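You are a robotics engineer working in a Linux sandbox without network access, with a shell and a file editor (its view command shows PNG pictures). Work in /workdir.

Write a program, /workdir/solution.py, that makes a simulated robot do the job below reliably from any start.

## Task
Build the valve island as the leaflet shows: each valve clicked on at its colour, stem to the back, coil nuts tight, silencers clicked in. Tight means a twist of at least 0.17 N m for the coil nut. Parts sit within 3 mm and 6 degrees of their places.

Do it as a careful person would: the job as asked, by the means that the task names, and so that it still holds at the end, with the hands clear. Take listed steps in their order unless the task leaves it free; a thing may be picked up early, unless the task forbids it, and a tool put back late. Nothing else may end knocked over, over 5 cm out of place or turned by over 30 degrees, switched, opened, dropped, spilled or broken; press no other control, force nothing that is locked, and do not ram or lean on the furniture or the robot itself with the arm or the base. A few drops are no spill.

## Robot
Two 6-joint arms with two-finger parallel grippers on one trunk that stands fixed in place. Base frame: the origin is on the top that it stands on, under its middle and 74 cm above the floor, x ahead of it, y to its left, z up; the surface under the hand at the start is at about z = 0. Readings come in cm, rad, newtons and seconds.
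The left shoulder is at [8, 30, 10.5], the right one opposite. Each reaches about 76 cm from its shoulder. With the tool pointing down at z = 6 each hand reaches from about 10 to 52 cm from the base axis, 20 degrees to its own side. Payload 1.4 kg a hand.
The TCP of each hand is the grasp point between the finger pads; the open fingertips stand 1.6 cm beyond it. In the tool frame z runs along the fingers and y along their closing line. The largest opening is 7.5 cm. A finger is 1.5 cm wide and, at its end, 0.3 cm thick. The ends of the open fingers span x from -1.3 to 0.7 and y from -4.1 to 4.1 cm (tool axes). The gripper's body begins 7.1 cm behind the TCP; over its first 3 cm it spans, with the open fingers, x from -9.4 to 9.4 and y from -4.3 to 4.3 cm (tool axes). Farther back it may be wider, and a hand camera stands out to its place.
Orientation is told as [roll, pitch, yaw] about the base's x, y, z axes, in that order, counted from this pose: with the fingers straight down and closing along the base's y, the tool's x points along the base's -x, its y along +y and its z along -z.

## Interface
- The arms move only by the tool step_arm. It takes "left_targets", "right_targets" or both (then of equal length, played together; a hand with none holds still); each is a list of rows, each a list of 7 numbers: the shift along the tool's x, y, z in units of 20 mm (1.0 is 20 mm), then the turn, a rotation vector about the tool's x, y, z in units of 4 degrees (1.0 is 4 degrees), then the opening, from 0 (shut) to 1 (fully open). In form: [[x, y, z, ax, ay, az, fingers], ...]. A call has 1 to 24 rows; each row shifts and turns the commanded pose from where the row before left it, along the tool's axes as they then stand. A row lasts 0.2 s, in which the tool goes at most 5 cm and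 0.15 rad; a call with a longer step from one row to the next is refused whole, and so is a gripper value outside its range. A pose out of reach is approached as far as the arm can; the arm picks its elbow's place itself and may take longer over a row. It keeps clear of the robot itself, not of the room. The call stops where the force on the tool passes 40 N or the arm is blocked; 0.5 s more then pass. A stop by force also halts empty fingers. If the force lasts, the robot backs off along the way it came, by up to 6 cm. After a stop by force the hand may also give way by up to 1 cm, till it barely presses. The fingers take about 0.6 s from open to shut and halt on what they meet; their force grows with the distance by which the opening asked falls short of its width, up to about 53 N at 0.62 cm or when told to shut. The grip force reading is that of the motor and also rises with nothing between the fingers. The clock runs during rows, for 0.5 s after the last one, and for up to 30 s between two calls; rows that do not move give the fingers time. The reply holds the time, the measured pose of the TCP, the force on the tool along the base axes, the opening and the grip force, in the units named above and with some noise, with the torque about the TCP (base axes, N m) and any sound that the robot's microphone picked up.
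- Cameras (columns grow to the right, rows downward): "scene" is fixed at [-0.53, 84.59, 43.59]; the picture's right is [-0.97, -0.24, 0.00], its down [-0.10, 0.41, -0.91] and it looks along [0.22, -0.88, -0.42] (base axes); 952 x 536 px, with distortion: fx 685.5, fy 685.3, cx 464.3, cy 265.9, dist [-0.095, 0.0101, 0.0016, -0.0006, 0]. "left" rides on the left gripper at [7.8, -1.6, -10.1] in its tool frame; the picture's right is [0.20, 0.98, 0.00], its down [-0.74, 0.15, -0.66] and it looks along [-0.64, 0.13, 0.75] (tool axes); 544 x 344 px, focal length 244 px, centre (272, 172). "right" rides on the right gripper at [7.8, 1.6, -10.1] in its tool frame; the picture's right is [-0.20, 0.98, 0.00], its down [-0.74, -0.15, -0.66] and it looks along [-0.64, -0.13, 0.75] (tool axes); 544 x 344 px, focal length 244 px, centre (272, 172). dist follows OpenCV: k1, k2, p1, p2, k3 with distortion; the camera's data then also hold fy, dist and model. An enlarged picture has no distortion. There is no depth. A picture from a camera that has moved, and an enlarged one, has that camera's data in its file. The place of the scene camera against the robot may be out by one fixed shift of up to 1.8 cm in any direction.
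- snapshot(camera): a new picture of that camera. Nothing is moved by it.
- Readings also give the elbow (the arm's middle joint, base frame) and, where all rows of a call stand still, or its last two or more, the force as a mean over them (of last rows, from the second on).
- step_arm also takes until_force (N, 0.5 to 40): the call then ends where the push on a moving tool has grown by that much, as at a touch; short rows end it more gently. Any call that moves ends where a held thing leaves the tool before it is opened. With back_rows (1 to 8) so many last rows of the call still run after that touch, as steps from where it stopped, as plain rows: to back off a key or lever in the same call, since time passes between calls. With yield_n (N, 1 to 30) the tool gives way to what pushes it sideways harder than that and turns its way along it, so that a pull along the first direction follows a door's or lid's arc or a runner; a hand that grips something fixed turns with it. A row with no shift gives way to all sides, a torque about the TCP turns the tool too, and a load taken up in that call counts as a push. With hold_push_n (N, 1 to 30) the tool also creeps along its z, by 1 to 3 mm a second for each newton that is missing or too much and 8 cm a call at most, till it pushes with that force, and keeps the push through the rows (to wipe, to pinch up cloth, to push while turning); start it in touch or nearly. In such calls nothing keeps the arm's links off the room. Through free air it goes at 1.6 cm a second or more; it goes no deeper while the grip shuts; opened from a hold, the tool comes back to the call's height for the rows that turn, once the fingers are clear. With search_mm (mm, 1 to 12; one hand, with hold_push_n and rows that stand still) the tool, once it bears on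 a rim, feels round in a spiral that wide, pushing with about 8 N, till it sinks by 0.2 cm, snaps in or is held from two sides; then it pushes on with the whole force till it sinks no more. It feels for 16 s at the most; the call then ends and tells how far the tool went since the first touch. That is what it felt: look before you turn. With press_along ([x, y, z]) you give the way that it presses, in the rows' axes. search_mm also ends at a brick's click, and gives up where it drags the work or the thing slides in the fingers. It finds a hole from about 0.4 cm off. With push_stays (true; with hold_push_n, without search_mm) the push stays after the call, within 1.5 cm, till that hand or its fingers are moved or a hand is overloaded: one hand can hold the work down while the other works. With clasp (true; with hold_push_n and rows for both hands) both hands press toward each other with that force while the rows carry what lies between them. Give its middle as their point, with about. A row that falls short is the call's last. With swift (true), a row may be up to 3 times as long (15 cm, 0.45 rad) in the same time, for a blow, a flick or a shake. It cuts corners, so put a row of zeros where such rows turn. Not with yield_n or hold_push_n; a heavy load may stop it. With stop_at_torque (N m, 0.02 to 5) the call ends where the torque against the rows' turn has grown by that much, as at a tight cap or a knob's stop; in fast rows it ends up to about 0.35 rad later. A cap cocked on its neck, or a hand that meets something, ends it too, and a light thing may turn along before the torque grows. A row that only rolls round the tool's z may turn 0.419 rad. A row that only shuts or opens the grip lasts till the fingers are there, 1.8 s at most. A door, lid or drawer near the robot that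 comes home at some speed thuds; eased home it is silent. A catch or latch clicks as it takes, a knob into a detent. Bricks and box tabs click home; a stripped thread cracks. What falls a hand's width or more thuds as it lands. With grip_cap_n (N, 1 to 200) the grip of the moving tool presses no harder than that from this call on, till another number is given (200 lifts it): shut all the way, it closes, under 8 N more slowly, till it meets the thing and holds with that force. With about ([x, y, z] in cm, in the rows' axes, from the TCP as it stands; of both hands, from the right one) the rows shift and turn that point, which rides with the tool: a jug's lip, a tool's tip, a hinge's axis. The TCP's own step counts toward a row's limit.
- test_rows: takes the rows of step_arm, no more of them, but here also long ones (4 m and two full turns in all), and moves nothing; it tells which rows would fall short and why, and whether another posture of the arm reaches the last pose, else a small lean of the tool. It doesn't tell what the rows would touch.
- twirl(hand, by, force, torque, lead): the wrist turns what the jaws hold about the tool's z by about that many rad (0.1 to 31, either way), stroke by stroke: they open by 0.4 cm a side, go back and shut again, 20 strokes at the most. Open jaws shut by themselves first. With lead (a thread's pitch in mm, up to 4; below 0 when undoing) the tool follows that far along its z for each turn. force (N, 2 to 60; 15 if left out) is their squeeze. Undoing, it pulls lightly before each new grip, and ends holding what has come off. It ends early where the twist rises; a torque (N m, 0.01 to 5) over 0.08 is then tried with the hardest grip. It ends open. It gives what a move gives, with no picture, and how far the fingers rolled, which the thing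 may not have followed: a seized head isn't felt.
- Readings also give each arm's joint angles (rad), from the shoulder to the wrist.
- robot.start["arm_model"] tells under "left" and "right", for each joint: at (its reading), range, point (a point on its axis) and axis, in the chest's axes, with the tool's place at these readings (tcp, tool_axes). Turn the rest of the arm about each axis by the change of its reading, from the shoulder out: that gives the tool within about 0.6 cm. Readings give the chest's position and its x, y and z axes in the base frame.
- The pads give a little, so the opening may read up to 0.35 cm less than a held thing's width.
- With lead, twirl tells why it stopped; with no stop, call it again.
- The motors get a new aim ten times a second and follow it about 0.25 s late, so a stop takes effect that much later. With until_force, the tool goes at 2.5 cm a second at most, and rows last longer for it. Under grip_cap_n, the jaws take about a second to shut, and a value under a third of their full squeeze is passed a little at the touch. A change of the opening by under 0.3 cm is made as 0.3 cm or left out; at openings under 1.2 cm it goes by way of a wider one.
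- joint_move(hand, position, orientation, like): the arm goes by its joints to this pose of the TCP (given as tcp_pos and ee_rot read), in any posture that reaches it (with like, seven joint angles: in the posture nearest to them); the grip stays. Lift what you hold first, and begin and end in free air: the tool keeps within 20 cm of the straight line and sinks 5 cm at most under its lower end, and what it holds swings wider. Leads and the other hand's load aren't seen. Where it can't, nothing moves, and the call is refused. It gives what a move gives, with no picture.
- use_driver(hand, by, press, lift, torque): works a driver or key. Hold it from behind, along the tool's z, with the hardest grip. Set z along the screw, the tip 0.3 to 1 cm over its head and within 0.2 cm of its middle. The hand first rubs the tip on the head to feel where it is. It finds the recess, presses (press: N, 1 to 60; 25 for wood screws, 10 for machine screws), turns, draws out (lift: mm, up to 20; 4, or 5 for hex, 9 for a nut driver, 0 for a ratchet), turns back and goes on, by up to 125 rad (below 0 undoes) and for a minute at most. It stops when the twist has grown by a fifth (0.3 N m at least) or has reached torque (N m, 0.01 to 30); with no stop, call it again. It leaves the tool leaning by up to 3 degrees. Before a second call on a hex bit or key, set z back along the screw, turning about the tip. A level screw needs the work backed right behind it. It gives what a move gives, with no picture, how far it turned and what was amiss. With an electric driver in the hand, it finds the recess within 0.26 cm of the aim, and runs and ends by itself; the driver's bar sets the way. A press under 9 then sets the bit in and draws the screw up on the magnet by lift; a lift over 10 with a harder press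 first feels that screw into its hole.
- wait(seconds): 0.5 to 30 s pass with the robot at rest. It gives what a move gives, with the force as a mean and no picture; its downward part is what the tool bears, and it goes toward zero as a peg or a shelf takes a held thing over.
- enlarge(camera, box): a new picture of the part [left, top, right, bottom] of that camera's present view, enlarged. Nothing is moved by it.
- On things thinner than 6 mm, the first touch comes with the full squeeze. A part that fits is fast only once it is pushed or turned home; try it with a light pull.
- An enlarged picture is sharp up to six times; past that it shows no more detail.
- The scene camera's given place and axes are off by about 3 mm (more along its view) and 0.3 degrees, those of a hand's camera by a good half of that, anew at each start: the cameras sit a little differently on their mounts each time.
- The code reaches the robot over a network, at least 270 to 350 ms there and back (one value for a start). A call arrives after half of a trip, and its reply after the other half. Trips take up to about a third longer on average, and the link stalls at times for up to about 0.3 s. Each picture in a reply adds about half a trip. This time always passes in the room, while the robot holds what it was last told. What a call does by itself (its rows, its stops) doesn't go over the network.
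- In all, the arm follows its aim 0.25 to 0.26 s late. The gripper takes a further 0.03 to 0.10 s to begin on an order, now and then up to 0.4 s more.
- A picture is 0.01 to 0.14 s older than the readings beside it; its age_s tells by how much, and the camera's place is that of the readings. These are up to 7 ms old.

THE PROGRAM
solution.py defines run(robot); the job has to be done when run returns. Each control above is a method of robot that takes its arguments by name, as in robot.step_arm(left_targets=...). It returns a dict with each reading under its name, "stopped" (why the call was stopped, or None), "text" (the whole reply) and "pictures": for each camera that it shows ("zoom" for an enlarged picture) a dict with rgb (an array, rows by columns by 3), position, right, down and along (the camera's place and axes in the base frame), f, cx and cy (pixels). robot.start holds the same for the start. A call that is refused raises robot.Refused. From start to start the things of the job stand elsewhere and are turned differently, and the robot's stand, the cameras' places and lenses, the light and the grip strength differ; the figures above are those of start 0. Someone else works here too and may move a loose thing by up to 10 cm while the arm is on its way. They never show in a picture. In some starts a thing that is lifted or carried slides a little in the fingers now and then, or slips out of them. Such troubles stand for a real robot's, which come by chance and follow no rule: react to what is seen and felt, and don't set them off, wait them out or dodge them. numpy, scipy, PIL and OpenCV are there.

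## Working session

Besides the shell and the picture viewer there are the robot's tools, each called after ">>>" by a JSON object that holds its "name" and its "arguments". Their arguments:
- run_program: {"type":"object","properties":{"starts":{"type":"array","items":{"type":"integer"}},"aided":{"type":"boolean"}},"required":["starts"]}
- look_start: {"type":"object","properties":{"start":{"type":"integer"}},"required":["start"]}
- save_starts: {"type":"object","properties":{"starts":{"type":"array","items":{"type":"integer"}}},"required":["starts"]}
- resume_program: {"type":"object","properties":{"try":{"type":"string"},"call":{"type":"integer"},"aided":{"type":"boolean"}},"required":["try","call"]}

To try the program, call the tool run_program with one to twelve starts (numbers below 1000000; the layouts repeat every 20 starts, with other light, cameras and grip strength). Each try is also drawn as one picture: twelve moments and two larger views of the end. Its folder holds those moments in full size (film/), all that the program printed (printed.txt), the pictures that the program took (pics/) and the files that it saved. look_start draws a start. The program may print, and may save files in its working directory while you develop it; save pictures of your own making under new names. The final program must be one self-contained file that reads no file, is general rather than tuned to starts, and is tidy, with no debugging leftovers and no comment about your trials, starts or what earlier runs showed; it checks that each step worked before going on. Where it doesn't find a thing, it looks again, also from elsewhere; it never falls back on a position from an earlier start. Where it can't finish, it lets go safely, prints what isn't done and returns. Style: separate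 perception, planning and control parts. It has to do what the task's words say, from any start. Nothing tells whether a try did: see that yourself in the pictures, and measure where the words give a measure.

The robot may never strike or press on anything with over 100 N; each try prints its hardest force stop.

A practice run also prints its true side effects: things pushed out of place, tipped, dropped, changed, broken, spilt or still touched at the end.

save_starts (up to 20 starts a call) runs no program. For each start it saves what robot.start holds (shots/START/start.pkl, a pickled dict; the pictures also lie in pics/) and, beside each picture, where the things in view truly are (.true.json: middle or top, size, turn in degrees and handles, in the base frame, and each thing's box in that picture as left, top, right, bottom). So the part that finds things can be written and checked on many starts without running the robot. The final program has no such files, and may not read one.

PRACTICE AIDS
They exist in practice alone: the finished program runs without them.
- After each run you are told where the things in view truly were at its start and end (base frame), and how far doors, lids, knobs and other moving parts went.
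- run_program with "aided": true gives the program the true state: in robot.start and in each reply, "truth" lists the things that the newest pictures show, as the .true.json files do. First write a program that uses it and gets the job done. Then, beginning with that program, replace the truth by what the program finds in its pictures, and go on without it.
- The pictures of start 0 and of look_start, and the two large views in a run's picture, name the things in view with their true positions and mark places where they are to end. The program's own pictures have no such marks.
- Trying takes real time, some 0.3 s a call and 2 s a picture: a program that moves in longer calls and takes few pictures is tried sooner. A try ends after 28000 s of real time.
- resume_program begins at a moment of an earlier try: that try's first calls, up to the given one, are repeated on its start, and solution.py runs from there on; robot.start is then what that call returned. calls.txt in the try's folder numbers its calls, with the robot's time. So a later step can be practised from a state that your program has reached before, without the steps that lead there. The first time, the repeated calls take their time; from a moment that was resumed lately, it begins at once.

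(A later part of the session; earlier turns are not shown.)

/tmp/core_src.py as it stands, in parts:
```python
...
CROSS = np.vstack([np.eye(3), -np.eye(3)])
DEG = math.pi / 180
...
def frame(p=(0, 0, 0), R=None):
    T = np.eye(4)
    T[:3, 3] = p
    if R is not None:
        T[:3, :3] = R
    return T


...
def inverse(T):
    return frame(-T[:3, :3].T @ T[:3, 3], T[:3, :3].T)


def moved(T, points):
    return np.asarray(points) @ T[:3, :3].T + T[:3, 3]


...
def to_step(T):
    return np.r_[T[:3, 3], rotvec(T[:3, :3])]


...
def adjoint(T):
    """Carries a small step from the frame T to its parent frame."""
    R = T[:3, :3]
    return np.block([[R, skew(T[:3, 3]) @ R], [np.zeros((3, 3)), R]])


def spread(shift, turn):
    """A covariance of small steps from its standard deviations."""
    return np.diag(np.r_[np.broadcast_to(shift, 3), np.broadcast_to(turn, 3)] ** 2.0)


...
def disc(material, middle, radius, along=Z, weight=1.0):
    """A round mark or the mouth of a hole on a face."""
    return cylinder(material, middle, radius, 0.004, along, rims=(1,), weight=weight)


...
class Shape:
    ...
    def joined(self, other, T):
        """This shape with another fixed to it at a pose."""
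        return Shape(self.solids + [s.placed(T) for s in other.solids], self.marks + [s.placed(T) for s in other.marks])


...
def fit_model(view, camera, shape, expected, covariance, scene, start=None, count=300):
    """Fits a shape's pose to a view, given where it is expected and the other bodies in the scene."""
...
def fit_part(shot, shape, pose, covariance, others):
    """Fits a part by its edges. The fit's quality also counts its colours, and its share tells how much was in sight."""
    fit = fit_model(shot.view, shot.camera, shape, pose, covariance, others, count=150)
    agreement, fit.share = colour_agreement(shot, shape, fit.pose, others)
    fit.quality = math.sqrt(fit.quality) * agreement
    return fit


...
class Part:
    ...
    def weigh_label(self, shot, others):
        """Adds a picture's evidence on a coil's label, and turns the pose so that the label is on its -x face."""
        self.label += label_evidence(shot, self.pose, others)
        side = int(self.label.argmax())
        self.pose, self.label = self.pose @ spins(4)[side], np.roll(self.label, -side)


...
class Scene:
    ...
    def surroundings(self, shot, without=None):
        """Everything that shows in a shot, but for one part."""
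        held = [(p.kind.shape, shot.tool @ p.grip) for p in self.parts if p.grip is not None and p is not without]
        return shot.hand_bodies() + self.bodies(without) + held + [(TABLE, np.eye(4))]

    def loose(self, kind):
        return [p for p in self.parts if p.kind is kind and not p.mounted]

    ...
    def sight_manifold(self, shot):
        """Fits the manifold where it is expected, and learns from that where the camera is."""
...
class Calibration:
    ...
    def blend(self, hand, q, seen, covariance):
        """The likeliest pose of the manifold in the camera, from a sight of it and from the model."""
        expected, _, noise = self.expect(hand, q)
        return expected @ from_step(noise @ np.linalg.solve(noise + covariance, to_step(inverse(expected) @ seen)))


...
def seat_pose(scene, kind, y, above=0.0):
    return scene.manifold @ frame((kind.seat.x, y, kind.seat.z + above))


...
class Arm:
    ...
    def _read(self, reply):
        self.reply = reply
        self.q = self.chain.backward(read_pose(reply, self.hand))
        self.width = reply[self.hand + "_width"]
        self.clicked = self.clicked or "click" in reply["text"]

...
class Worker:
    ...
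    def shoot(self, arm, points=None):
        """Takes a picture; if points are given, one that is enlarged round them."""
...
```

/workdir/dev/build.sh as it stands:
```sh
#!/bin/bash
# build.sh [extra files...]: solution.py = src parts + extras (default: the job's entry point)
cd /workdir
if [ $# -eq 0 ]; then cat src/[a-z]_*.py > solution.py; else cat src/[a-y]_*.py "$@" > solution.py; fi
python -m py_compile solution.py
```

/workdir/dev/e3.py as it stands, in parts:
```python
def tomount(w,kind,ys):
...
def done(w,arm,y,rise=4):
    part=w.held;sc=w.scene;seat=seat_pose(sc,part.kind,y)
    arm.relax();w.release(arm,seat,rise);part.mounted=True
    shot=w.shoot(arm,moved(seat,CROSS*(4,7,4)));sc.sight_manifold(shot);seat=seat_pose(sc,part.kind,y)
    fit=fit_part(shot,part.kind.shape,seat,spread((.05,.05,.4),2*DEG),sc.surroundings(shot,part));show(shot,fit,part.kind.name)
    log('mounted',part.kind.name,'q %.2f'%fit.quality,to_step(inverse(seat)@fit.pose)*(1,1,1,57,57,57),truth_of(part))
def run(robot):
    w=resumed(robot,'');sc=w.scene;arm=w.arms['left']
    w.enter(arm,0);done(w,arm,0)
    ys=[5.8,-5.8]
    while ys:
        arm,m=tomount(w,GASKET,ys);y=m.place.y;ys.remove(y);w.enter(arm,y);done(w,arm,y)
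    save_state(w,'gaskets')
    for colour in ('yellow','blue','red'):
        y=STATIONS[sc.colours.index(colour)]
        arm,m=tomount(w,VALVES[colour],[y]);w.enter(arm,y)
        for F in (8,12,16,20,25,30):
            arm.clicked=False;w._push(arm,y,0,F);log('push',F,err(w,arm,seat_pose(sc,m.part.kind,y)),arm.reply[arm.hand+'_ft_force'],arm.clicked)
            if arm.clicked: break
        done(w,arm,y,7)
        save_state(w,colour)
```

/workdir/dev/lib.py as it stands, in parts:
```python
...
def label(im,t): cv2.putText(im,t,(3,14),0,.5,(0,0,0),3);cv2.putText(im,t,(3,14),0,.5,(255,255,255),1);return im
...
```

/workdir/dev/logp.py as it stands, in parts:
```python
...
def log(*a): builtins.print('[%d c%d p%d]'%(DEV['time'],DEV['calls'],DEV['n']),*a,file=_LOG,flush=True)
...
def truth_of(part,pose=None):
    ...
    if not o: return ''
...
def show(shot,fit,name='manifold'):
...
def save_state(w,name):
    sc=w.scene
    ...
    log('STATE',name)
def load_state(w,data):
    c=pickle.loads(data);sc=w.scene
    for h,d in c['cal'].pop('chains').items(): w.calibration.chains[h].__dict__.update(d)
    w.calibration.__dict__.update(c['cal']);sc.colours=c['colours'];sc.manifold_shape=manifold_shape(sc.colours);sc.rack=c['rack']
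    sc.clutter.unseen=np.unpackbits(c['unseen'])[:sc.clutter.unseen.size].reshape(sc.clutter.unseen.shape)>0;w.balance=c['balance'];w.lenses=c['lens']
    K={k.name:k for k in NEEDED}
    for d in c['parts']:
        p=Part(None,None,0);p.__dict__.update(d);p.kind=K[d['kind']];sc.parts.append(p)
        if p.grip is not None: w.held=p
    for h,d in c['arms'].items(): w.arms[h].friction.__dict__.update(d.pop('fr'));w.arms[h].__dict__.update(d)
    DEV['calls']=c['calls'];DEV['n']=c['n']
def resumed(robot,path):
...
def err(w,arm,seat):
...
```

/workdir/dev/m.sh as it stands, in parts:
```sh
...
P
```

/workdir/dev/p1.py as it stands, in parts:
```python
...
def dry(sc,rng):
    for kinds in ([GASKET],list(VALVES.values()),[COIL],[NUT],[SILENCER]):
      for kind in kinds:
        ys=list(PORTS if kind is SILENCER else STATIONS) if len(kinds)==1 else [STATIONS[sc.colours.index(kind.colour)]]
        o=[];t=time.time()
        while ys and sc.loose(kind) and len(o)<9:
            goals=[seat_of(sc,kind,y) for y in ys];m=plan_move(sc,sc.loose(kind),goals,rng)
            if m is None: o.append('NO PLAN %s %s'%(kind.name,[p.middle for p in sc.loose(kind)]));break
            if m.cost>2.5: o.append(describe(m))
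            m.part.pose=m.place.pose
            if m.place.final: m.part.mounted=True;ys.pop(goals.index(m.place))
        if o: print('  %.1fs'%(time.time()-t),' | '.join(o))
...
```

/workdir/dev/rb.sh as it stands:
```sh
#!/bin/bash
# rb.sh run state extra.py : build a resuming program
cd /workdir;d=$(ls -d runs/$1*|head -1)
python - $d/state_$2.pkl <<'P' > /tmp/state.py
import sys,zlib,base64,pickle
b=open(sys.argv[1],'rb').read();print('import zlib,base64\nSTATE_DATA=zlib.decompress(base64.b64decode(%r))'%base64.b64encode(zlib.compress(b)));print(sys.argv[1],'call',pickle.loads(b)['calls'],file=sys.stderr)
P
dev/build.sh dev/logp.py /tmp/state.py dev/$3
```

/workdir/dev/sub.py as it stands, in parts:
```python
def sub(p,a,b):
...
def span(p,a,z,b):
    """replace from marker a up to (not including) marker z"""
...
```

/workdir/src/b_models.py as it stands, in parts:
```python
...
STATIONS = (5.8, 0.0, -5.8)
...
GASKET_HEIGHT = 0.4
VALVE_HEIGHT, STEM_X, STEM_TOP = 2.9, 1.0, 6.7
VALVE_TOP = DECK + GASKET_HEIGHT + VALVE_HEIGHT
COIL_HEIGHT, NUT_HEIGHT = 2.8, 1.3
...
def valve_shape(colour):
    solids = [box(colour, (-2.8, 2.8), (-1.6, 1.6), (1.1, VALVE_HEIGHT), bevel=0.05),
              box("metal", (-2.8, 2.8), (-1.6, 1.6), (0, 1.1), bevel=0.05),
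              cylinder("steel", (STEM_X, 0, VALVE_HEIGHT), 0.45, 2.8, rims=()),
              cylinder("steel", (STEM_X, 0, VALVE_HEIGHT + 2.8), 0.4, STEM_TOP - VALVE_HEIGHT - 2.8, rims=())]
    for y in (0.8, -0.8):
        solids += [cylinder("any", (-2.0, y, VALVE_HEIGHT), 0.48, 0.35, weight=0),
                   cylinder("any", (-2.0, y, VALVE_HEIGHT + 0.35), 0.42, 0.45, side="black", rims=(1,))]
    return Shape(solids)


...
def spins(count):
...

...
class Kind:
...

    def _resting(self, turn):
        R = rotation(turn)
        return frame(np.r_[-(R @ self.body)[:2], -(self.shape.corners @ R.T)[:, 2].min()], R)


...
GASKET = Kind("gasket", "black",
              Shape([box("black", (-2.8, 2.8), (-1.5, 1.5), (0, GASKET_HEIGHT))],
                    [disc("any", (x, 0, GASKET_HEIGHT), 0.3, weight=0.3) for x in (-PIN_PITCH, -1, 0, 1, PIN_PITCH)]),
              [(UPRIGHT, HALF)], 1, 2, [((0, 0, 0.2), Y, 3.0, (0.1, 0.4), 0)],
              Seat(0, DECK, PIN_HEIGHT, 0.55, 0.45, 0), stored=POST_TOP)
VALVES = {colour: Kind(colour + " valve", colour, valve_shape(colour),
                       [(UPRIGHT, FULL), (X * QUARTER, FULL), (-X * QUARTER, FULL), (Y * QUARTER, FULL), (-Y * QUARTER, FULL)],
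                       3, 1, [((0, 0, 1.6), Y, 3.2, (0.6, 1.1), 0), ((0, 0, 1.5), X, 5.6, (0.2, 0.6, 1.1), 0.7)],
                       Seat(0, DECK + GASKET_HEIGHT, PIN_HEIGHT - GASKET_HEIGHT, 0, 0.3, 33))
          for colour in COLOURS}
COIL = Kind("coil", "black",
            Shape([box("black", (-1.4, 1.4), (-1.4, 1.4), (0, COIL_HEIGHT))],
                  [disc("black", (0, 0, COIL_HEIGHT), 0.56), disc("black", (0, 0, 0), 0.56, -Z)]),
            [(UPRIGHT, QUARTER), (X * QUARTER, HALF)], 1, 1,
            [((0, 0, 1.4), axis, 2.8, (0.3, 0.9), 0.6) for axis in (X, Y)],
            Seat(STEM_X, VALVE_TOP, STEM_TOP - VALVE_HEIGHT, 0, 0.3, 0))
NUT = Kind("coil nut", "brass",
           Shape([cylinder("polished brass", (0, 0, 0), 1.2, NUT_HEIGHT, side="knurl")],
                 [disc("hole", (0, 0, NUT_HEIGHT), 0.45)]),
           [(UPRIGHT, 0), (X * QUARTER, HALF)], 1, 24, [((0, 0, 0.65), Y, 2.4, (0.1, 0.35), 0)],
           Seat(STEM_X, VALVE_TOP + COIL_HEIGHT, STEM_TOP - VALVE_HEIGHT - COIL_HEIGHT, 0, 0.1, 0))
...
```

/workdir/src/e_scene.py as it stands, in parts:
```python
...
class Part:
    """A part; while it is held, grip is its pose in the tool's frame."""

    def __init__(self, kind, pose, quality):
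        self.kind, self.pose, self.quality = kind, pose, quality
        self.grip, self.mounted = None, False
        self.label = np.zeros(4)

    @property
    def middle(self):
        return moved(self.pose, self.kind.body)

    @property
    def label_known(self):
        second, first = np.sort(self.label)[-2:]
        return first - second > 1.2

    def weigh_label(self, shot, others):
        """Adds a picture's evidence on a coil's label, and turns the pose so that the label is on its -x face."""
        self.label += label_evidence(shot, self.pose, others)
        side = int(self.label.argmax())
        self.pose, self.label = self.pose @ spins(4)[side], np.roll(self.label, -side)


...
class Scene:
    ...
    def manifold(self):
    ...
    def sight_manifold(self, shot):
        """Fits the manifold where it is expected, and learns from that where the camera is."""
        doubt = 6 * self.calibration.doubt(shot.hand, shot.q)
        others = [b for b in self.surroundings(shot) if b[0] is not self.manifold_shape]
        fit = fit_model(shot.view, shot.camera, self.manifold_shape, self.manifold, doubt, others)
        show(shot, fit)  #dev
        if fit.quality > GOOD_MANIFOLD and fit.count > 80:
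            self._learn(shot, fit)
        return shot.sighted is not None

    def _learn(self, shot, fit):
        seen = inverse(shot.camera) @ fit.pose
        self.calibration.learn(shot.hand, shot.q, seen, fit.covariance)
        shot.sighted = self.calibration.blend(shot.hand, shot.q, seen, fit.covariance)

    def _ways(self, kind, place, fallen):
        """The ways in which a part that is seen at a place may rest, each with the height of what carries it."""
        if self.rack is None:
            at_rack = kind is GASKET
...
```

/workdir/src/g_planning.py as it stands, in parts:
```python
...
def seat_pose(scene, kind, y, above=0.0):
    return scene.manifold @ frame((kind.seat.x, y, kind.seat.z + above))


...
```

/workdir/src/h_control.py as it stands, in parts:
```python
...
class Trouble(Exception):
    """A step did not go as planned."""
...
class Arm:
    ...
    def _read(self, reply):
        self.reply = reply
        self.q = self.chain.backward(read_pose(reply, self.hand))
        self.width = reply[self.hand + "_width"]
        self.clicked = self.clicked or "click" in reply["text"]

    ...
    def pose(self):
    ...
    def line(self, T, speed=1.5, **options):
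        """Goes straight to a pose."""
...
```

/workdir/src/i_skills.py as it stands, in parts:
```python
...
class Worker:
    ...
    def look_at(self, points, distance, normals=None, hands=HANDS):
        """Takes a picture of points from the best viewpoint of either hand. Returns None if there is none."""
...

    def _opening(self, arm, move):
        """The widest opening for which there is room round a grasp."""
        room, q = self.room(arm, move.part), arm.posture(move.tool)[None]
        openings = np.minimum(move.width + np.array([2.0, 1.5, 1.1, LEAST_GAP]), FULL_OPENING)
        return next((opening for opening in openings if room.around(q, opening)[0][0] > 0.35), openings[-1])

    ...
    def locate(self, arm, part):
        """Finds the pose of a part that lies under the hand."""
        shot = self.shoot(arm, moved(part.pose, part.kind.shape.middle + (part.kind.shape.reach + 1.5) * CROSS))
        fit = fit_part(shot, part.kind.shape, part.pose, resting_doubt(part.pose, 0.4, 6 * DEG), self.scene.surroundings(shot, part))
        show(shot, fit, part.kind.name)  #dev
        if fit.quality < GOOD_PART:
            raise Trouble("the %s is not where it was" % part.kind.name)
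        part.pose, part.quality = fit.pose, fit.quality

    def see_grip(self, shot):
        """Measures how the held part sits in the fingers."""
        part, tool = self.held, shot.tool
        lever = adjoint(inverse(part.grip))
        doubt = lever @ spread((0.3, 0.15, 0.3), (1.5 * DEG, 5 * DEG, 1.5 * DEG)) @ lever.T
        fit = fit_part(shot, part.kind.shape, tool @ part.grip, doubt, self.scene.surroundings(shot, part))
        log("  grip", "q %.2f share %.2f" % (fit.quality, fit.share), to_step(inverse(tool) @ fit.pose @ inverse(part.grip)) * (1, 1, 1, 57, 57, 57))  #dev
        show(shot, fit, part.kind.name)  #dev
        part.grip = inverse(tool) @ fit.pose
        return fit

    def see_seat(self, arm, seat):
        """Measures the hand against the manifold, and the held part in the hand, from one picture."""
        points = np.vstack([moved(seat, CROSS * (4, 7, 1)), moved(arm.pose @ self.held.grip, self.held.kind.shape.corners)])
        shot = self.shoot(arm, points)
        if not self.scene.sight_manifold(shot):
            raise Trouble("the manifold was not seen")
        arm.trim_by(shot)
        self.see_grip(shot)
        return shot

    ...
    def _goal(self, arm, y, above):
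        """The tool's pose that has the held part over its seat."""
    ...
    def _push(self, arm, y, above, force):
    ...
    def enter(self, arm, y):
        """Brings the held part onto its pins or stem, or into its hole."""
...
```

View /workdir/v/a.png

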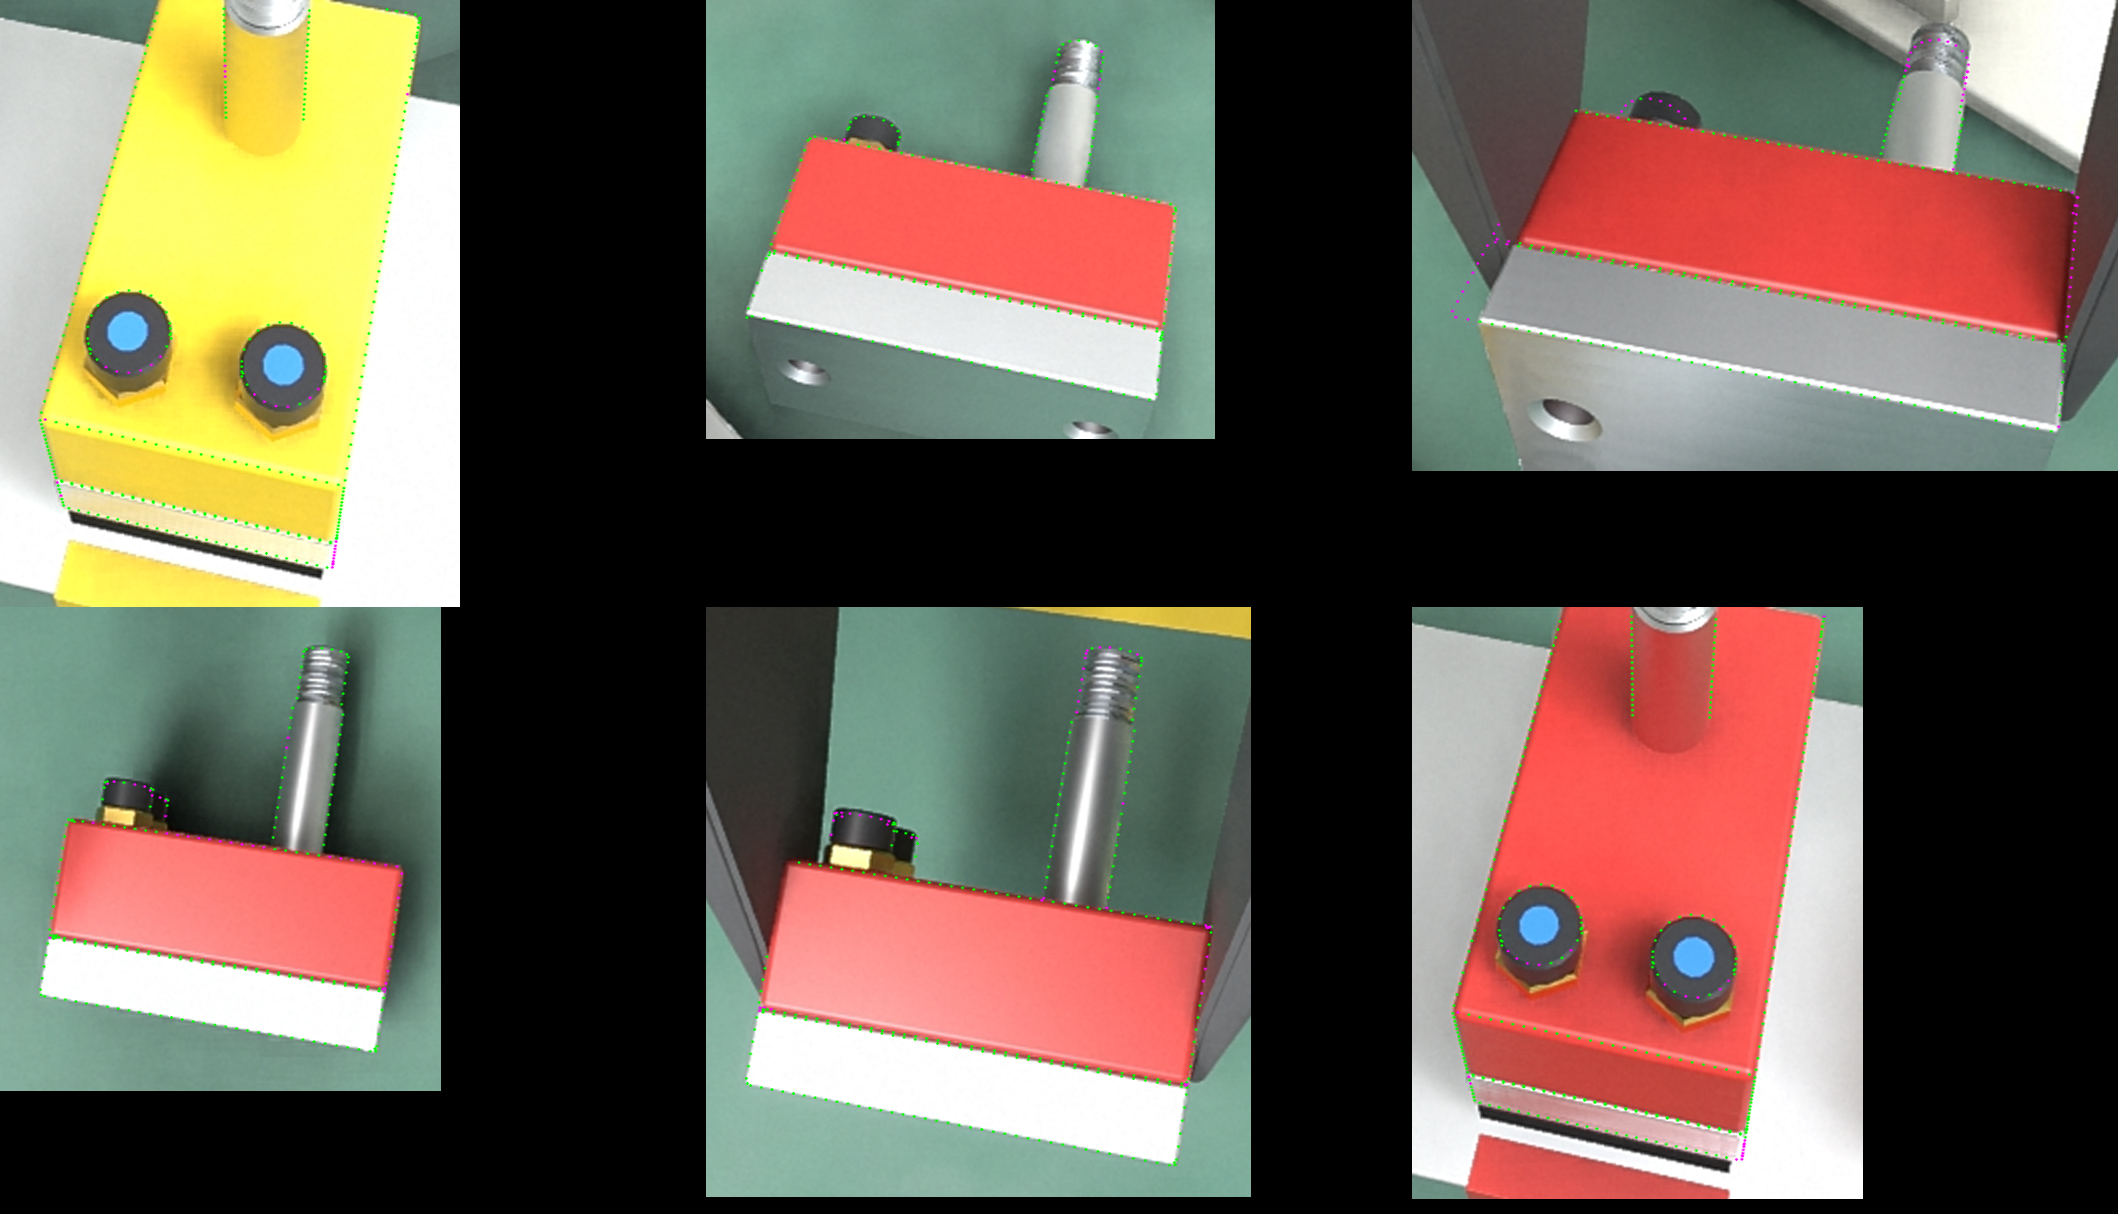

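```bash
cd /workdir/dev; python - <<'E'
from sub import *
sub('b_models.py','(1.1, VALVE_HEIGHT), bevel','(1.0, VALVE_HEIGHT), bevel')
sub('b_models.py','(0, 1.1), bevel','(0, 1.0), bevel')
sub('b_models.py','STEM_TOP = 2.9, 1.0','STEM_TOP = 3.0, 1.0')
sub('b_models.py','VALVE_HEIGHT), 0.45, 2.8, rims=())','VALVE_HEIGHT), 0.45, 2.7, rims=())')
sub('b_models.py','(STEM_X, 0, VALVE_HEIGHT + 2.8), 0.4, STEM_TOP - VALVE_HEIGHT - 2.8, rims=())','(STEM_X, 0, STEM_TOP - 1), 0.4, 1, rims=(0.97,))')
sub('b_models.py','0.42, 0.45, side','0.42, 0.43, side')
sub('h_control.py','"click" in reply["text"]','"snap" in reply["text"] or "click" in reply["text"]')
span('i_skills.py','    def see_grip(','    def see_seat(','''    def see_grip(self, shot):
        """Measures how the held part sits in the fingers: near where it was, unless it fits clearly better farther off."""
        part, tool = self.held, shot.tool
        lever, others = adjoint(inverse(part.grip)), self.scene.surroundings(shot, part)
        near, far = (fit_part(shot, part.kind.shape, tool @ part.grip, lever @ doubt @ lever.T, others) for doubt in (
            spread((0.15, 0.1, 0.15), (0.8 * DEG, 1.5 * DEG, 0.8 * DEG)), spread((0.4, 0.15, 0.4), (1.5 * DEG, 7 * DEG, 1.5 * DEG))))
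        fit = far if far.quality > near.quality + 0.04 else near
        log("  grip", "q %.2f %.2f share %.2f" % (near.quality, far.quality, fit.share), to_step(inverse(tool) @ fit.pose @ inverse(part.grip)) * (1, 1, 1, 57, 57, 57))  #dev
        show(shot, fit, part.kind.name)  #dev
        part.grip = inverse(tool) @ fit.pose
        return fit

''')
sub('i_skills.py','''    def _opening(self''','''    def read_label(self, coil):
        """Looks at the sides of a coil until it is plain which of them has the label."""
        for _ in range(5):
            if coil.label_known:
                return
            sides = np.array([coil.pose @ spin for spin, evidence in zip(spins(4), coil.label) if evidence > -1.5])
            shot = self.look_at((sides @ (-1.41, 0, COIL_HEIGHT / 2, 1))[:, :3], 15, -sides[:, :3, 0], part=coil)
            if shot is None:
                break
            self.locate(self.arms[shot.hand], coil)
            log("label", coil.label, math.degrees(math.atan2(coil.pose[1, 0], coil.pose[0, 0])) - 90, truth_of(coil))  #dev
        if not coil.label_known:
            raise Trouble("the label of a coil was not found")

    def _opening(self''')
sub('i_skills.py','''        part.pose, part.quality = fit.pose, fit.quality
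''','''        part.pose, part.quality = fit.pose, fit.quality
        if part.kind is COIL:
            part.weigh_label(shot, self.scene.surroundings(shot, part))
''')
sub('i_skills.py',', part=coil)',')')
E
sed -i 's/if .sound. in l.lower() or .heard. in l.lower()/if n=="twirl" and not l.startswith(("left_","right_","chest","time")) or "heard" in l.lower()/' logp.py
python - <<'E'
s=open('/workdir/dev/e3.py').read();s=s[:s.index('def run')]
s+='''def run(robot):
    w=resumed(robot,'');sc=w.scene
    for p in sc.parts:
        if p.mounted and p.kind is not GASKET: p.pose=seat_pose(sc,p.kind,STATIONS[sc.colours.index(p.kind.colour)])
    for c in sc.loose(COIL): c.label[:]=0;w.read_label(c)
    ys=list(STATIONS)
    while ys:
        arm,m=tomount(w,COIL,ys);y=m.place.y;ys.remove(y);w.enter(arm,y)
        arm.line(w._goal(arm,y,0),.5,free=False);w._push(arm,y,0,3);log('down',err(w,arm,seat_pose(sc,COIL,y)),arm.reply[arm.hand+'_ft_force'])
        done(w,arm,y,5)
    save_state(w,'coils')
    arm,m=tomount(w,NUT,list(STATIONS));y=m.place.y;log('station',y,arm.hand);save_state(w,'nut')
    try: w.enter(arm,y)
    except Trouble: pass
'''
open('/workdir/dev/e4.py','w').write(s)
E
./rb.sh 018 red e4.py
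```

```text
runs/018_start10/state_red.pkl call 216
```

>>> {"name": "resume_program", "arguments": {"try": "018_start10", "call": 216, "aided": true}}

```text
start 10: the program crashed; ended at 654 s after 87 calls; force stops 0; side effects: island coil1 is still touched; picture: runs/019_start10/film.png
truly, at the start (base frame, cm): black gasket middle [43.2, 18.8, 1.6], turned -90.0 degrees; solenoid coil middle [11.4, -9.3, 1.4], turned -30.0 degrees; black gasket middle [43.2, 12.8, 1.6], turned -90.0 degrees; solenoid coil middle [30.1, -11.6, 1.4], turned 71.0 degrees; black gasket middle [43.2, 6.8, 1.6], turned -90.0 degrees; solenoid coil middle [36.2, -5.1, 1.4], turned 145.0 degrees; red valve middle [33.1, 7.1, 1.6], turned 32.0 degrees; coil nut middle [17.2, 10.6, 0.7], turned 7.0 degrees; yellow valve middle [26.0, 27.3, 3.4], turned -64.0 degrees; coil nut middle [36.5, 22.5, 0.7], turned -172.0 degrees; blue valve middle [34.2, 15.8, 3.4], turned -81.0 degrees; coil nut middle [34.6, 29.4, 0.7], turned 117.0 degrees; silencer middle [43.2, 0.8, 2.9], turned -90.0 degrees; silencer middle [37.6, -14.6, 0.9], turned -110.0 degrees; new element middle [20.7, -29.0, 1.7], turned -90.0 degrees; filter bowl middle [20.7, -42.0, 8.2], turned -90.0 degrees
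truly, at the end (base frame, cm): black gasket middle [24.2, 2.0, 2.8], turned -90.0 degrees; solenoid coil middle [25.2, 1.9, 7.4], turned -90.0 degrees; black gasket middle [24.2, 13.6, 2.8], turned -90.0 degrees; solenoid coil middle [24.8, 7.9, 11.9], turned -90.0 degrees; black gasket middle [24.2, 7.8, 2.8], turned -90.0 degrees; solenoid coil middle [25.2, 13.6, 7.4], turned -90.0 degrees; red valve middle [24.2, 13.6, 6.4], turned -90.0 degrees; coil nut middle [17.2, 10.6, 0.7], turned 7.0 degrees; yellow valve middle [24.2, 7.8, 6.4], turned -90.0 degrees; blue valve middle [24.2, 2.0, 6.4], turned -90.0 degrees; coil nut middle [34.6, 29.4, 0.7], turned 117.0 degrees; silencer middle [43.2, 0.8, 2.9], turned -90.0 degrees; silencer middle [37.6, -14.6, 0.9], turned -110.0 degrees; valve head body middle [24.9, 55.0, 3.3], turned -90.0 degrees; red gasket middle [38.7, 55.4, 1.6], turned -90.0 degrees; red gasket middle [38.7, 61.2, 1.6], turned -90.0 degrees
Traceback (most recent call last):
  File "solution.py", line 2097, in run
    arm,m=tomount(w,COIL,ys);y=m.place.y;ys.remove(y);w.enter(arm,y)
                                                      ~~~~~~~^^^^^^^
  File "solution.py", line 1981, in enter
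    self.see_seat(arm, seat)
    ~~~~~~~~~~~~~^^^^^^^^^^^
  File "solution.py", line 1952, in see_seat
    raise Trouble("the manifold was not seen")
<run_path>.Trouble: the manifold was not seen
```

```bash
cd /workdir/runs/019*; grep -v '  grip q 0.[89]' log.txt | cut -c1-170; cat printed.txt | tail -3
```

```text
[471 c219 p52] label [ 0. -1. -1.  0.] -214.48406861023255 TRUTH [36.2, -5.1, 1.4] yaw 145.0 tilt 0 err [ 0.32  0.12 -0.13]
[475 c222 p54] label [ 0. -2. -2.  0.] -214.73667220952814 TRUTH [36.2, -5.1, 1.4] yaw 145.0 tilt 0 err [ 0.18 -0.03 -0.06]
[481 c225 p56] label [ 2. -2. -2.  0.] -214.57779290685122 TRUTH [36.2, -5.1, 1.4] yaw 145.0 tilt 0 err [ 0.37 -0.02 -0.05]
[486 c228 p58] label [ 2. -1.  0.  0.] 70.77814524670575 TRUTH [30.1, -11.6, 1.4] yaw 71.0 tilt 0 err [ 0.11 -0.27  0.02]
[490 c231 p60] label [ 0.  0. -1. -1.] -120.10210522884783 TRUTH [11.4, -9.3, 1.4] yaw -30.0 tilt 0 err [-0.08 -0.09  0.31]
[493 c234 p62] label [ 0.  0. -2. -2.] -119.84464943394701 TRUTH [11.4, -9.3, 1.4] yaw -30.0 tilt 0 err [ 0.28 -0.2   0.26]
[511 c239 p64] label [ 2.   -2.   -2.   -0.97] -30.299290520346254 TRUTH [11.4, -9.3, 1.4] yaw -30.0 tilt 0 err [0.34 0.1  0.01]
[516 c241 p65] take coil right shift [ 0.1   0.09 -0.05] q 0.87 TRUTH [11.4, -9.3, 1.4] yaw -30.0 tilt 0 err [ 0.43  0.17 -0.04]
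[523 c244 p65]   at grasp [0.01 0.08 0.03]
[524 c245 p65]   width 2.74 52.8
[539 c254 p68]   over [-0.12 -0.05  3.97  0.05  0.17 -0.33] TRUTH [25.1, 1.9, 11.4] yaw -90.0 tilt 0 err [ 0.13  0.16 -0.03]
[550 c260 p68]   entered [-0.13 -0.14  2.47 -1.15  0.28 -0.18] [-0.9, -0.3, 1.5]
[556 c262 p68] down [-0.04 -0.08 -0.15 -0.45 -0.15  0.04] [0.7, 0.6, 5.8]
[562 c266 p69] mounted coil q 0.68 [-0.01 -0.08  0.03 -0.19 -0.15 -0.14] TRUTH [25.2, 1.9, 7.4] yaw -90.0 tilt 0 err [0.07 0.25 0.  ]
[579 c270 p70] take coil left shift [-0.2  -0.21  0.01] q 0.80 TRUTH [36.2, -5.1, 1.4] yaw 145.0 tilt 0 err [ 0.17 -0.23 -0.03]
[589 c275 p70]   at grasp [-0.02  0.06  0.17]
[590 c276 p70]   width 2.74 52.8
[604 c283 p73]   grip q 0.79 0.79 share 0.98 [ 0.   -0.01 -0.   -0.09 -0.11 -0.11]
[604 c283 p73]   over [ 0.07  0.09  4.08  0.05 -0.27  0.42] TRUTH [25.1, 13.7, 11.7] yaw -90.0 tilt 0 err [ 0.22  0.15 -0.22]
[610 c286 p73]   entered [ 0.02  0.12  2.54  0.77  0.4  -0.22] [1.5, -0.2, 1.5]
[615 c288 p73] down [ 0.02  0.04 -0.23  0.15 -0.11 -0.1 ] [-0.3, -0.5, 5.1]
[621 c292 p74] mounted coil q 0.72 [ 0.01  0.06 -0.12 -0.26  0.21 -0.19] TRUTH [25.2, 13.6, 7.4] yaw -90.0 tilt 0 err [0.08 0.16 0.  ]
[631 c295 p75] take coil right shift [-0.3   0.51 -0.07] q 0.83 TRUTH [30.1, -11.6, 1.4] yaw 71.0 tilt 0 err [-0.2   0.25 -0.05]
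[636 c297 p75]   at grasp [0.02 0.03 0.  ]
[637 c298 p75]   width 2.74 52.5
  File "solution.py", line 1952, in see_seat
    raise Trouble("the manifold was not seen")
<run_path>.Trouble: the manifold was not seen
```

```bash
cd /workdir; dev/m.sh 019 3 55 56 67 69 72 74 76 77 63
```

```text
(no output)
```

View /workdir/v/a.png

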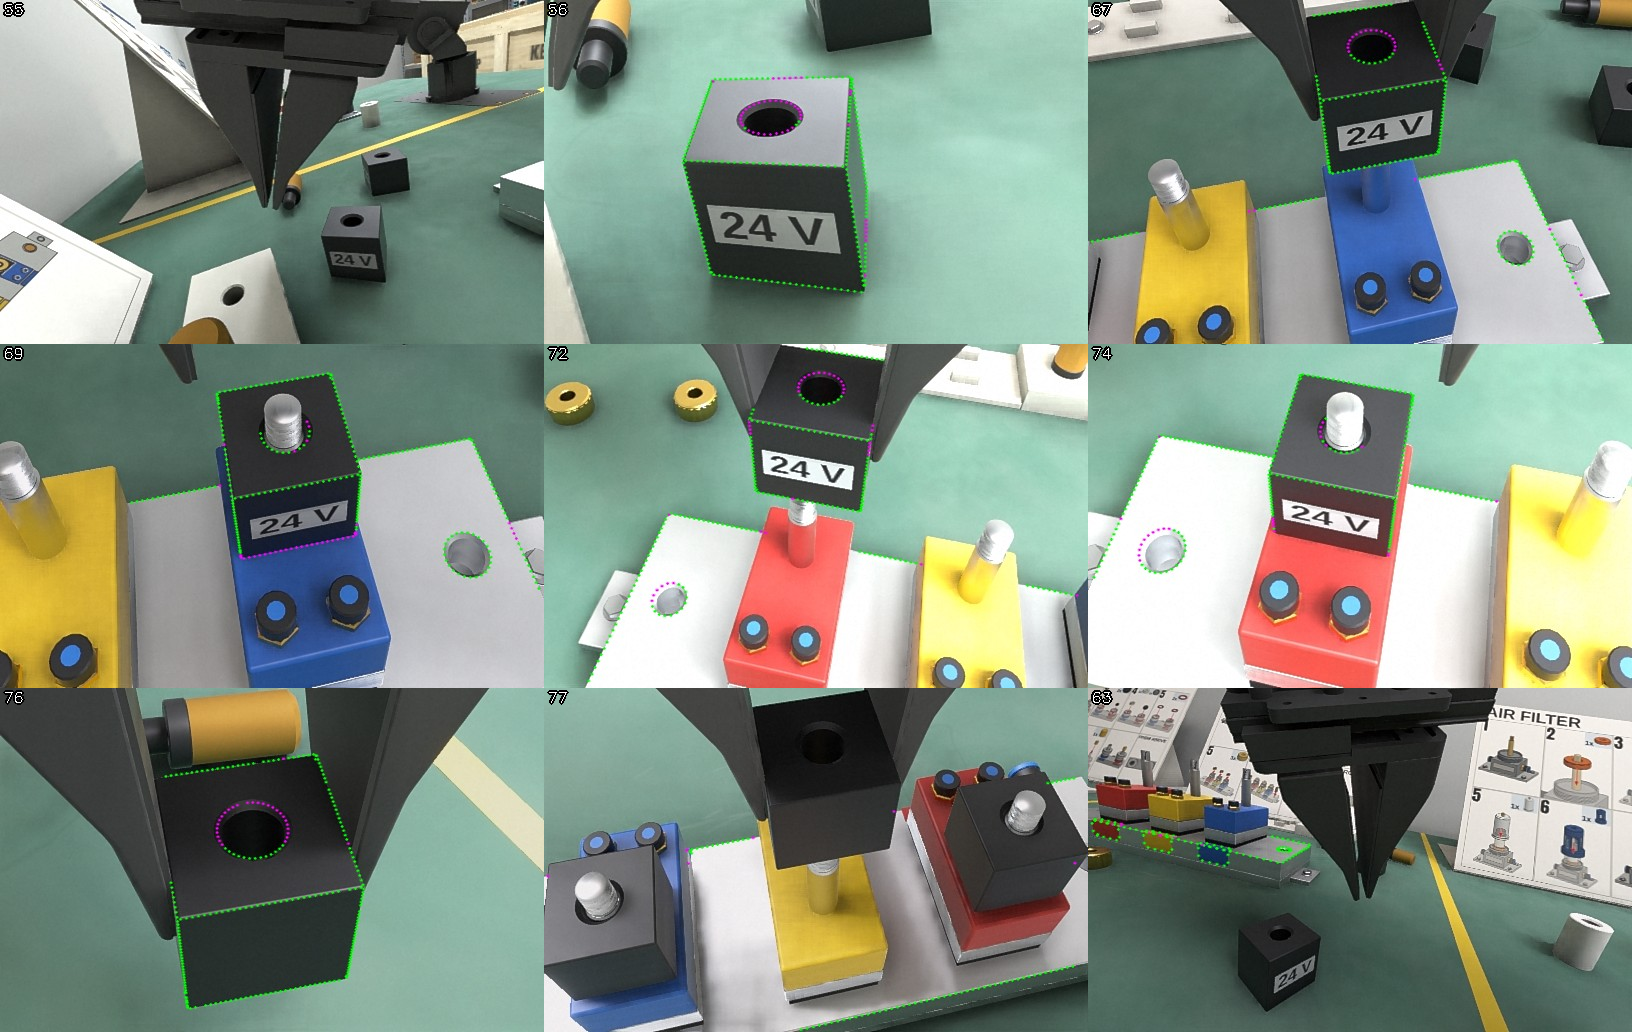

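```bash
cd /workdir/dev; python - <<'E'
from sub import *
sub('e_scene.py','''        others = [b for b in self.surroundings(shot) if b[0] is not self.manifold_shape]
        fit = fit_model(shot.view, shot.camera, self.manifold_shape, self.manifold, doubt, others)
''','''        island, members = self.manifold_shape, [self.manifold_shape]
        for part in self.parts:
            if part.mounted and part.kind in VALVES.values():
                island = island.joined(part.kind.shape, part.mounted)
                members.append(part.kind.shape)
        others = [body for body in self.surroundings(shot) if body[0] not in members]
        fit = fit_model(shot.view, shot.camera, island, self.manifold, doubt, others)
''')
sub('e_scene.py','''island.joined(part.kind.shape, part.mounted)''','''island.joined(part.kind.shape, part.kind.seated(part.seat))''')
sub('e_scene.py','''    """A part; while it is held, grip is its pose in the tool's frame."""''','''    """A part. While it is held, grip is its pose in the tool's frame; once it is mounted, seat is its y on the manifold."""''')
sub('e_scene.py','''        self.grip, self.mounted = None, False
        self.label = np.zeros(4)
''','''        self.grip, self.seat = None, None
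        self.label = np.zeros(4)

    @property
    def mounted(self):
        return self.seat is not None
''')
sub('e_scene.py','''        shot.sighted = self.calibration.blend(shot.hand, shot.q, seen, fit.covariance)
''','''        shot.sighted = self.calibration.blend(shot.hand, shot.q, seen, fit.covariance)
        for part in self.parts:
            if part.mounted:
                part.pose = self.manifold @ part.kind.seated(part.seat)
''')
sub('b_models.py','''    def _resting(self''','''    def seated(self, y, above=0.0):
        """Its pose on the manifold at a station or port."""
        return frame((self.seat.x, y, self.seat.z + above))

    def _resting(self''')
sub('g_planning.py','scene.manifold @ frame((kind.seat.x, y, kind.seat.z + above))','scene.manifold @ kind.seated(y, above)')
sub('b_models.py','[disc("black", (0, 0, COIL_HEIGHT), 0.56), disc("black", (0, 0, 0), 0.56, -Z)]','[disc("hole", (0, 0, COIL_HEIGHT), 0.56, weight=0.4), disc("hole", (0, 0, 0), 0.56, -Z, weight=0.4)]')
s=open('logp.py').read()
s=s.replace("p=Part(None,None,0);p.__dict__.update(d);","p=Part(None,None,0);m=d.pop('mounted',False);p.__dict__.update(d);p.seat=min(STATIONS,key=lambda y:abs(y-(inverse(sc.manifold)@p.pose)[1,3])) if m else p.seat;")
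open('logp.py','w').write(s)
for f in ('e3.py','e4.py'):
    s=open(f).read().replace('part.mounted=True','part.seat=y');open(f,'w').write(s)
s=open('p1.py').read().replace('m.part.mounted=True','m.part.seat=m.place.y');open('p1.py','w').write(s)
E
./rb.sh 018 red e4.py
```

```text
runs/018_start10/state_red.pkl call 216
```

>>> {"name": "resume_program", "arguments": {"try": "018_start10", "call": 216, "aided": true}}

```text
start 10: the program ran to its end; ended at 749 s after 129 calls; force stops 0; side effects: island nut0 is still touched; picture: runs/020_start10/film.png
truly, at the start (base frame, cm): black gasket middle [43.2, 18.8, 1.6], turned -90.0 degrees; solenoid coil middle [11.4, -9.3, 1.4], turned -30.0 degrees; black gasket middle [43.2, 12.8, 1.6], turned -90.0 degrees; solenoid coil middle [30.1, -11.6, 1.4], turned 71.0 degrees; black gasket middle [43.2, 6.8, 1.6], turned -90.0 degrees; solenoid coil middle [36.2, -5.1, 1.4], turned 145.0 degrees; red valve middle [33.1, 7.1, 1.6], turned 32.0 degrees; coil nut middle [17.2, 10.6, 0.7], turned 7.0 degrees; yellow valve middle [26.0, 27.3, 3.4], turned -64.0 degrees; coil nut middle [36.5, 22.5, 0.7], turned -172.0 degrees; blue valve middle [34.2, 15.8, 3.4], turned -81.0 degrees; coil nut middle [34.6, 29.4, 0.7], turned 117.0 degrees; silencer middle [43.2, 0.8, 2.9], turned -90.0 degrees; silencer middle [37.6, -14.6, 0.9], turned -110.0 degrees; new element middle [20.7, -29.0, 1.7], turned -90.0 degrees; filter bowl middle [20.7, -42.0, 8.2], turned -90.0 degrees
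truly, at the end (base frame, cm): solenoid coil middle [25.2, 1.9, 7.4], turned -90.0 degrees; black gasket middle [24.2, 13.6, 2.8], turned -90.0 degrees; solenoid coil middle [25.2, 7.8, 7.4], turned -90.0 degrees; solenoid coil middle [25.2, 13.7, 7.4], turned -91.0 degrees; red valve middle [24.2, 13.7, 6.4], turned -90.0 degrees; coil nut middle [25.1, 13.7, 10.1], turned 121.0 degrees; yellow valve middle [24.2, 7.8, 6.4], turned -90.0 degrees; coil nut middle [36.5, 22.5, 0.7], turned -172.0 degrees; silencer middle [43.2, 0.8, 2.9], turned -90.0 degrees; silencer middle [37.6, -14.6, 0.9], turned -110.0 degrees; baffle nut middle [20.7, -42.0, 9.4], turned -90.0 degrees; filter bowl middle [20.7, -42.0, 8.2], turned -90.0 degrees; bowl guard middle [20.7, -42.0, 7.7], turned -90.0 degrees; clogged element middle [20.7, -42.0, 6.9], turned -90.0 degrees; swirl ring middle [20.7, -42.0, 4.8], turned -90.0 degrees; new element middle [20.7, -29.0, 1.7], turned -90.0 degrees
```

```bash
cd /workdir/runs/020*; grep -v '  grip q 0.[89]\|label\|at grasp\|width' log.txt | cut -c1-170; cat printed.txt | tail -3
```

```text
[517 c241 p65] take coil right shift [ 0.13  0.06 -0.06] q 0.88 TRUTH [11.4, -9.3, 1.4] yaw -30.0 tilt 0 err [ 0.45  0.17 -0.06]
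[538 c253 p68]   over [-0.06 -0.04  3.86 -0.35  1.11 -0.45] TRUTH [25.1, 1.9, 11.4] yaw -90.0 tilt 1 err [ 0.22  0.19 -0.14]
[549 c259 p68]   entered [-0.11 -0.19  2.46 -0.9   0.51 -0.32] [0.0, 1.0, 0.7]
[555 c261 p68] down [-0.01 -0.13 -0.25 -0.32 -0.01 -0.28] [0.6, -1.0, 4.3]
[561 c265 p69] mounted coil q 0.72 [ 0.04 -0.06 -0.17 -0.08  1.65 -0.25] TRUTH [25.2, 1.9, 7.4] yaw -90.0 tilt 0 err [0.08 0.27 0.  ]
[578 c269 p70] take coil left shift [-0.19 -0.15  0.01] q 0.79 TRUTH [36.2, -5.1, 1.4] yaw 145.0 tilt 0 err [ 0.2  -0.17 -0.02]
[596 c277 p72]   grip q 0.79 0.79 share 0.98 [-0.   -0.01  0.01 -0.19 -0.21 -0.03]
[605 c283 p73]   grip q 0.77 0.77 share 0.98 [ 0.   -0.   -0.01 -0.07 -0.15 -0.12]
[605 c283 p73]   over [ 0.09  0.17  4.05  0.26 -0.56  0.01] TRUTH [25.1, 13.8, 11.5] yaw -90.0 tilt 0 err [ 0.23  0.13 -0.05]
[615 c288 p73]   entered [-0.01  0.12  2.5   0.78  0.51  0.03] [0.1, -1.2, 1.4]
[620 c290 p73] down [ 0.03  0.08 -0.12  0.15 -0.28 -0.14] [-0.4, 0.9, 5.0]
[626 c294 p74] mounted coil q 0.71 [ 0.02  0.05 -0.09  0.   -0.21 -0.46] TRUTH [25.2, 13.7, 7.4] yaw -91.0 tilt 0 err [0.1  0.07 0.  ]
[636 c297 p75] take coil right shift [-0.34  0.47 -0.12] q 0.79 TRUTH [30.1, -11.6, 1.4] yaw 71.0 tilt 0 err [-0.23  0.2  -0.08]
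[670 c313 p78]   over [-0.04  0.08  3.88 -0.34 -0.28  0.07] TRUTH [25.4, 7.9, 11.5] yaw -90.0 tilt 0 err [-0.15  0.16 -0.22]
[682 c319 p78]   entered [-0.41 -0.19  2.06 -1.33  1.15 -0.08] [0.1, 1.0, 1.8]
[687 c321 p78] down [-0.37 -0.19 -0.32 -0.75  1.01  0.07] [-2.0, -3.7, 1.8]
[693 c325 p79] mounted coil q 0.89 [-0.04 -0.02 -0.15  0.26  0.19 -0.21] TRUTH [25.2, 7.8, 7.4] yaw -90.0 tilt 0 err [0.04 0.2  0.  ]
[693 c325 p79] STATE coils
[721 c331 p80] take coil nut left shift [0.28 0.05 0.02] q 0.84 TRUTH [17.2, 10.6, 0.7] yaw 7.0 tilt 0 err [ 0.38  0.15 -0.05]
[740 c339 p81] station 5.8 left
[740 c339 p81] STATE nut
[744 c343 p83]   over [ 0.01  0.06  1.27 -0.13  0.28 -0.  ] TRUTH [25.1, 13.6, 11.0] yaw 124.0 tilt 2 err [ 0.21  0.23 -0.28]
[749 c345 p83]   entered [0.06 0.14 0.31 0.23 0.08 0.  ] [2.5, -1.3, 8.0]
```

```bash
cd /workdir; dev/m.sh 020 3 78 79 80 81 82 83
```

```text
(no output)
```

View /workdir/v/a.png

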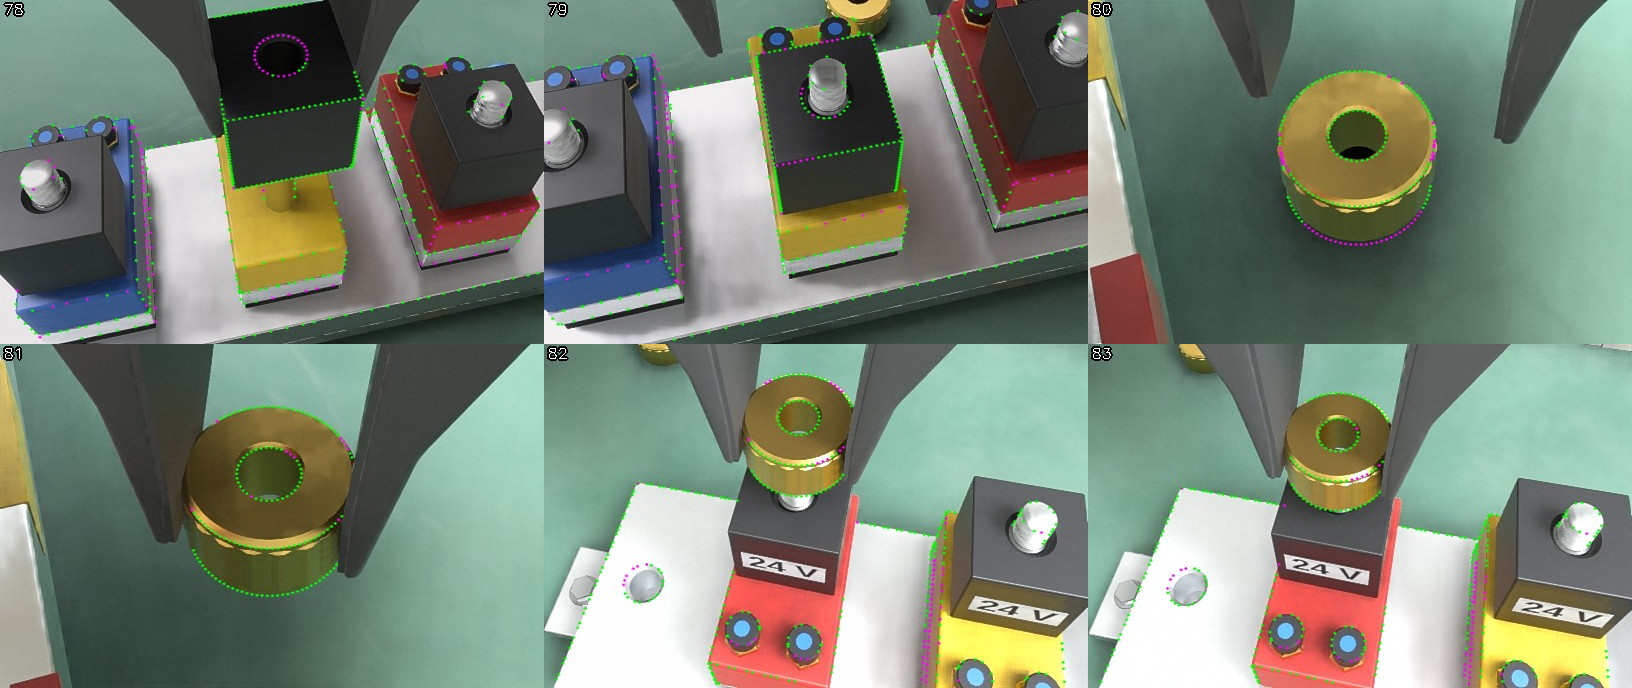

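```bash
cd /workdir/dev; python - <<'E'
s=open('/workdir/dev/e3.py').read();s=s[:s.index('def run')]
s+='''def run(robot):
    w=resumed(robot,'');sc=w.scene;arm=w.arms['left'];y=5.8
    w.enter(arm,y);w._push(arm,y,.6,2)
    for k in range(3):
        r=w.robot.twirl(hand='left',by=31,force=20,torque=.22,lead=1.5);arm._read(r);log(r['text']);log(arm.q,arm.pose[:3,3],r['stopped'])
        shot=w.shoot(arm,moved(seat_pose(sc,NUT,y),CROSS*(4,7,4)));sc.sight_manifold(shot);log(truth_of(w.held,seat_pose(sc,NUT,y)))
'''
open('/workdir/dev/e5.py','w').write(s)
E
./rb.sh 020 nut e5.py
```

```text
runs/020_start10/state_nut.pkl call 339
```

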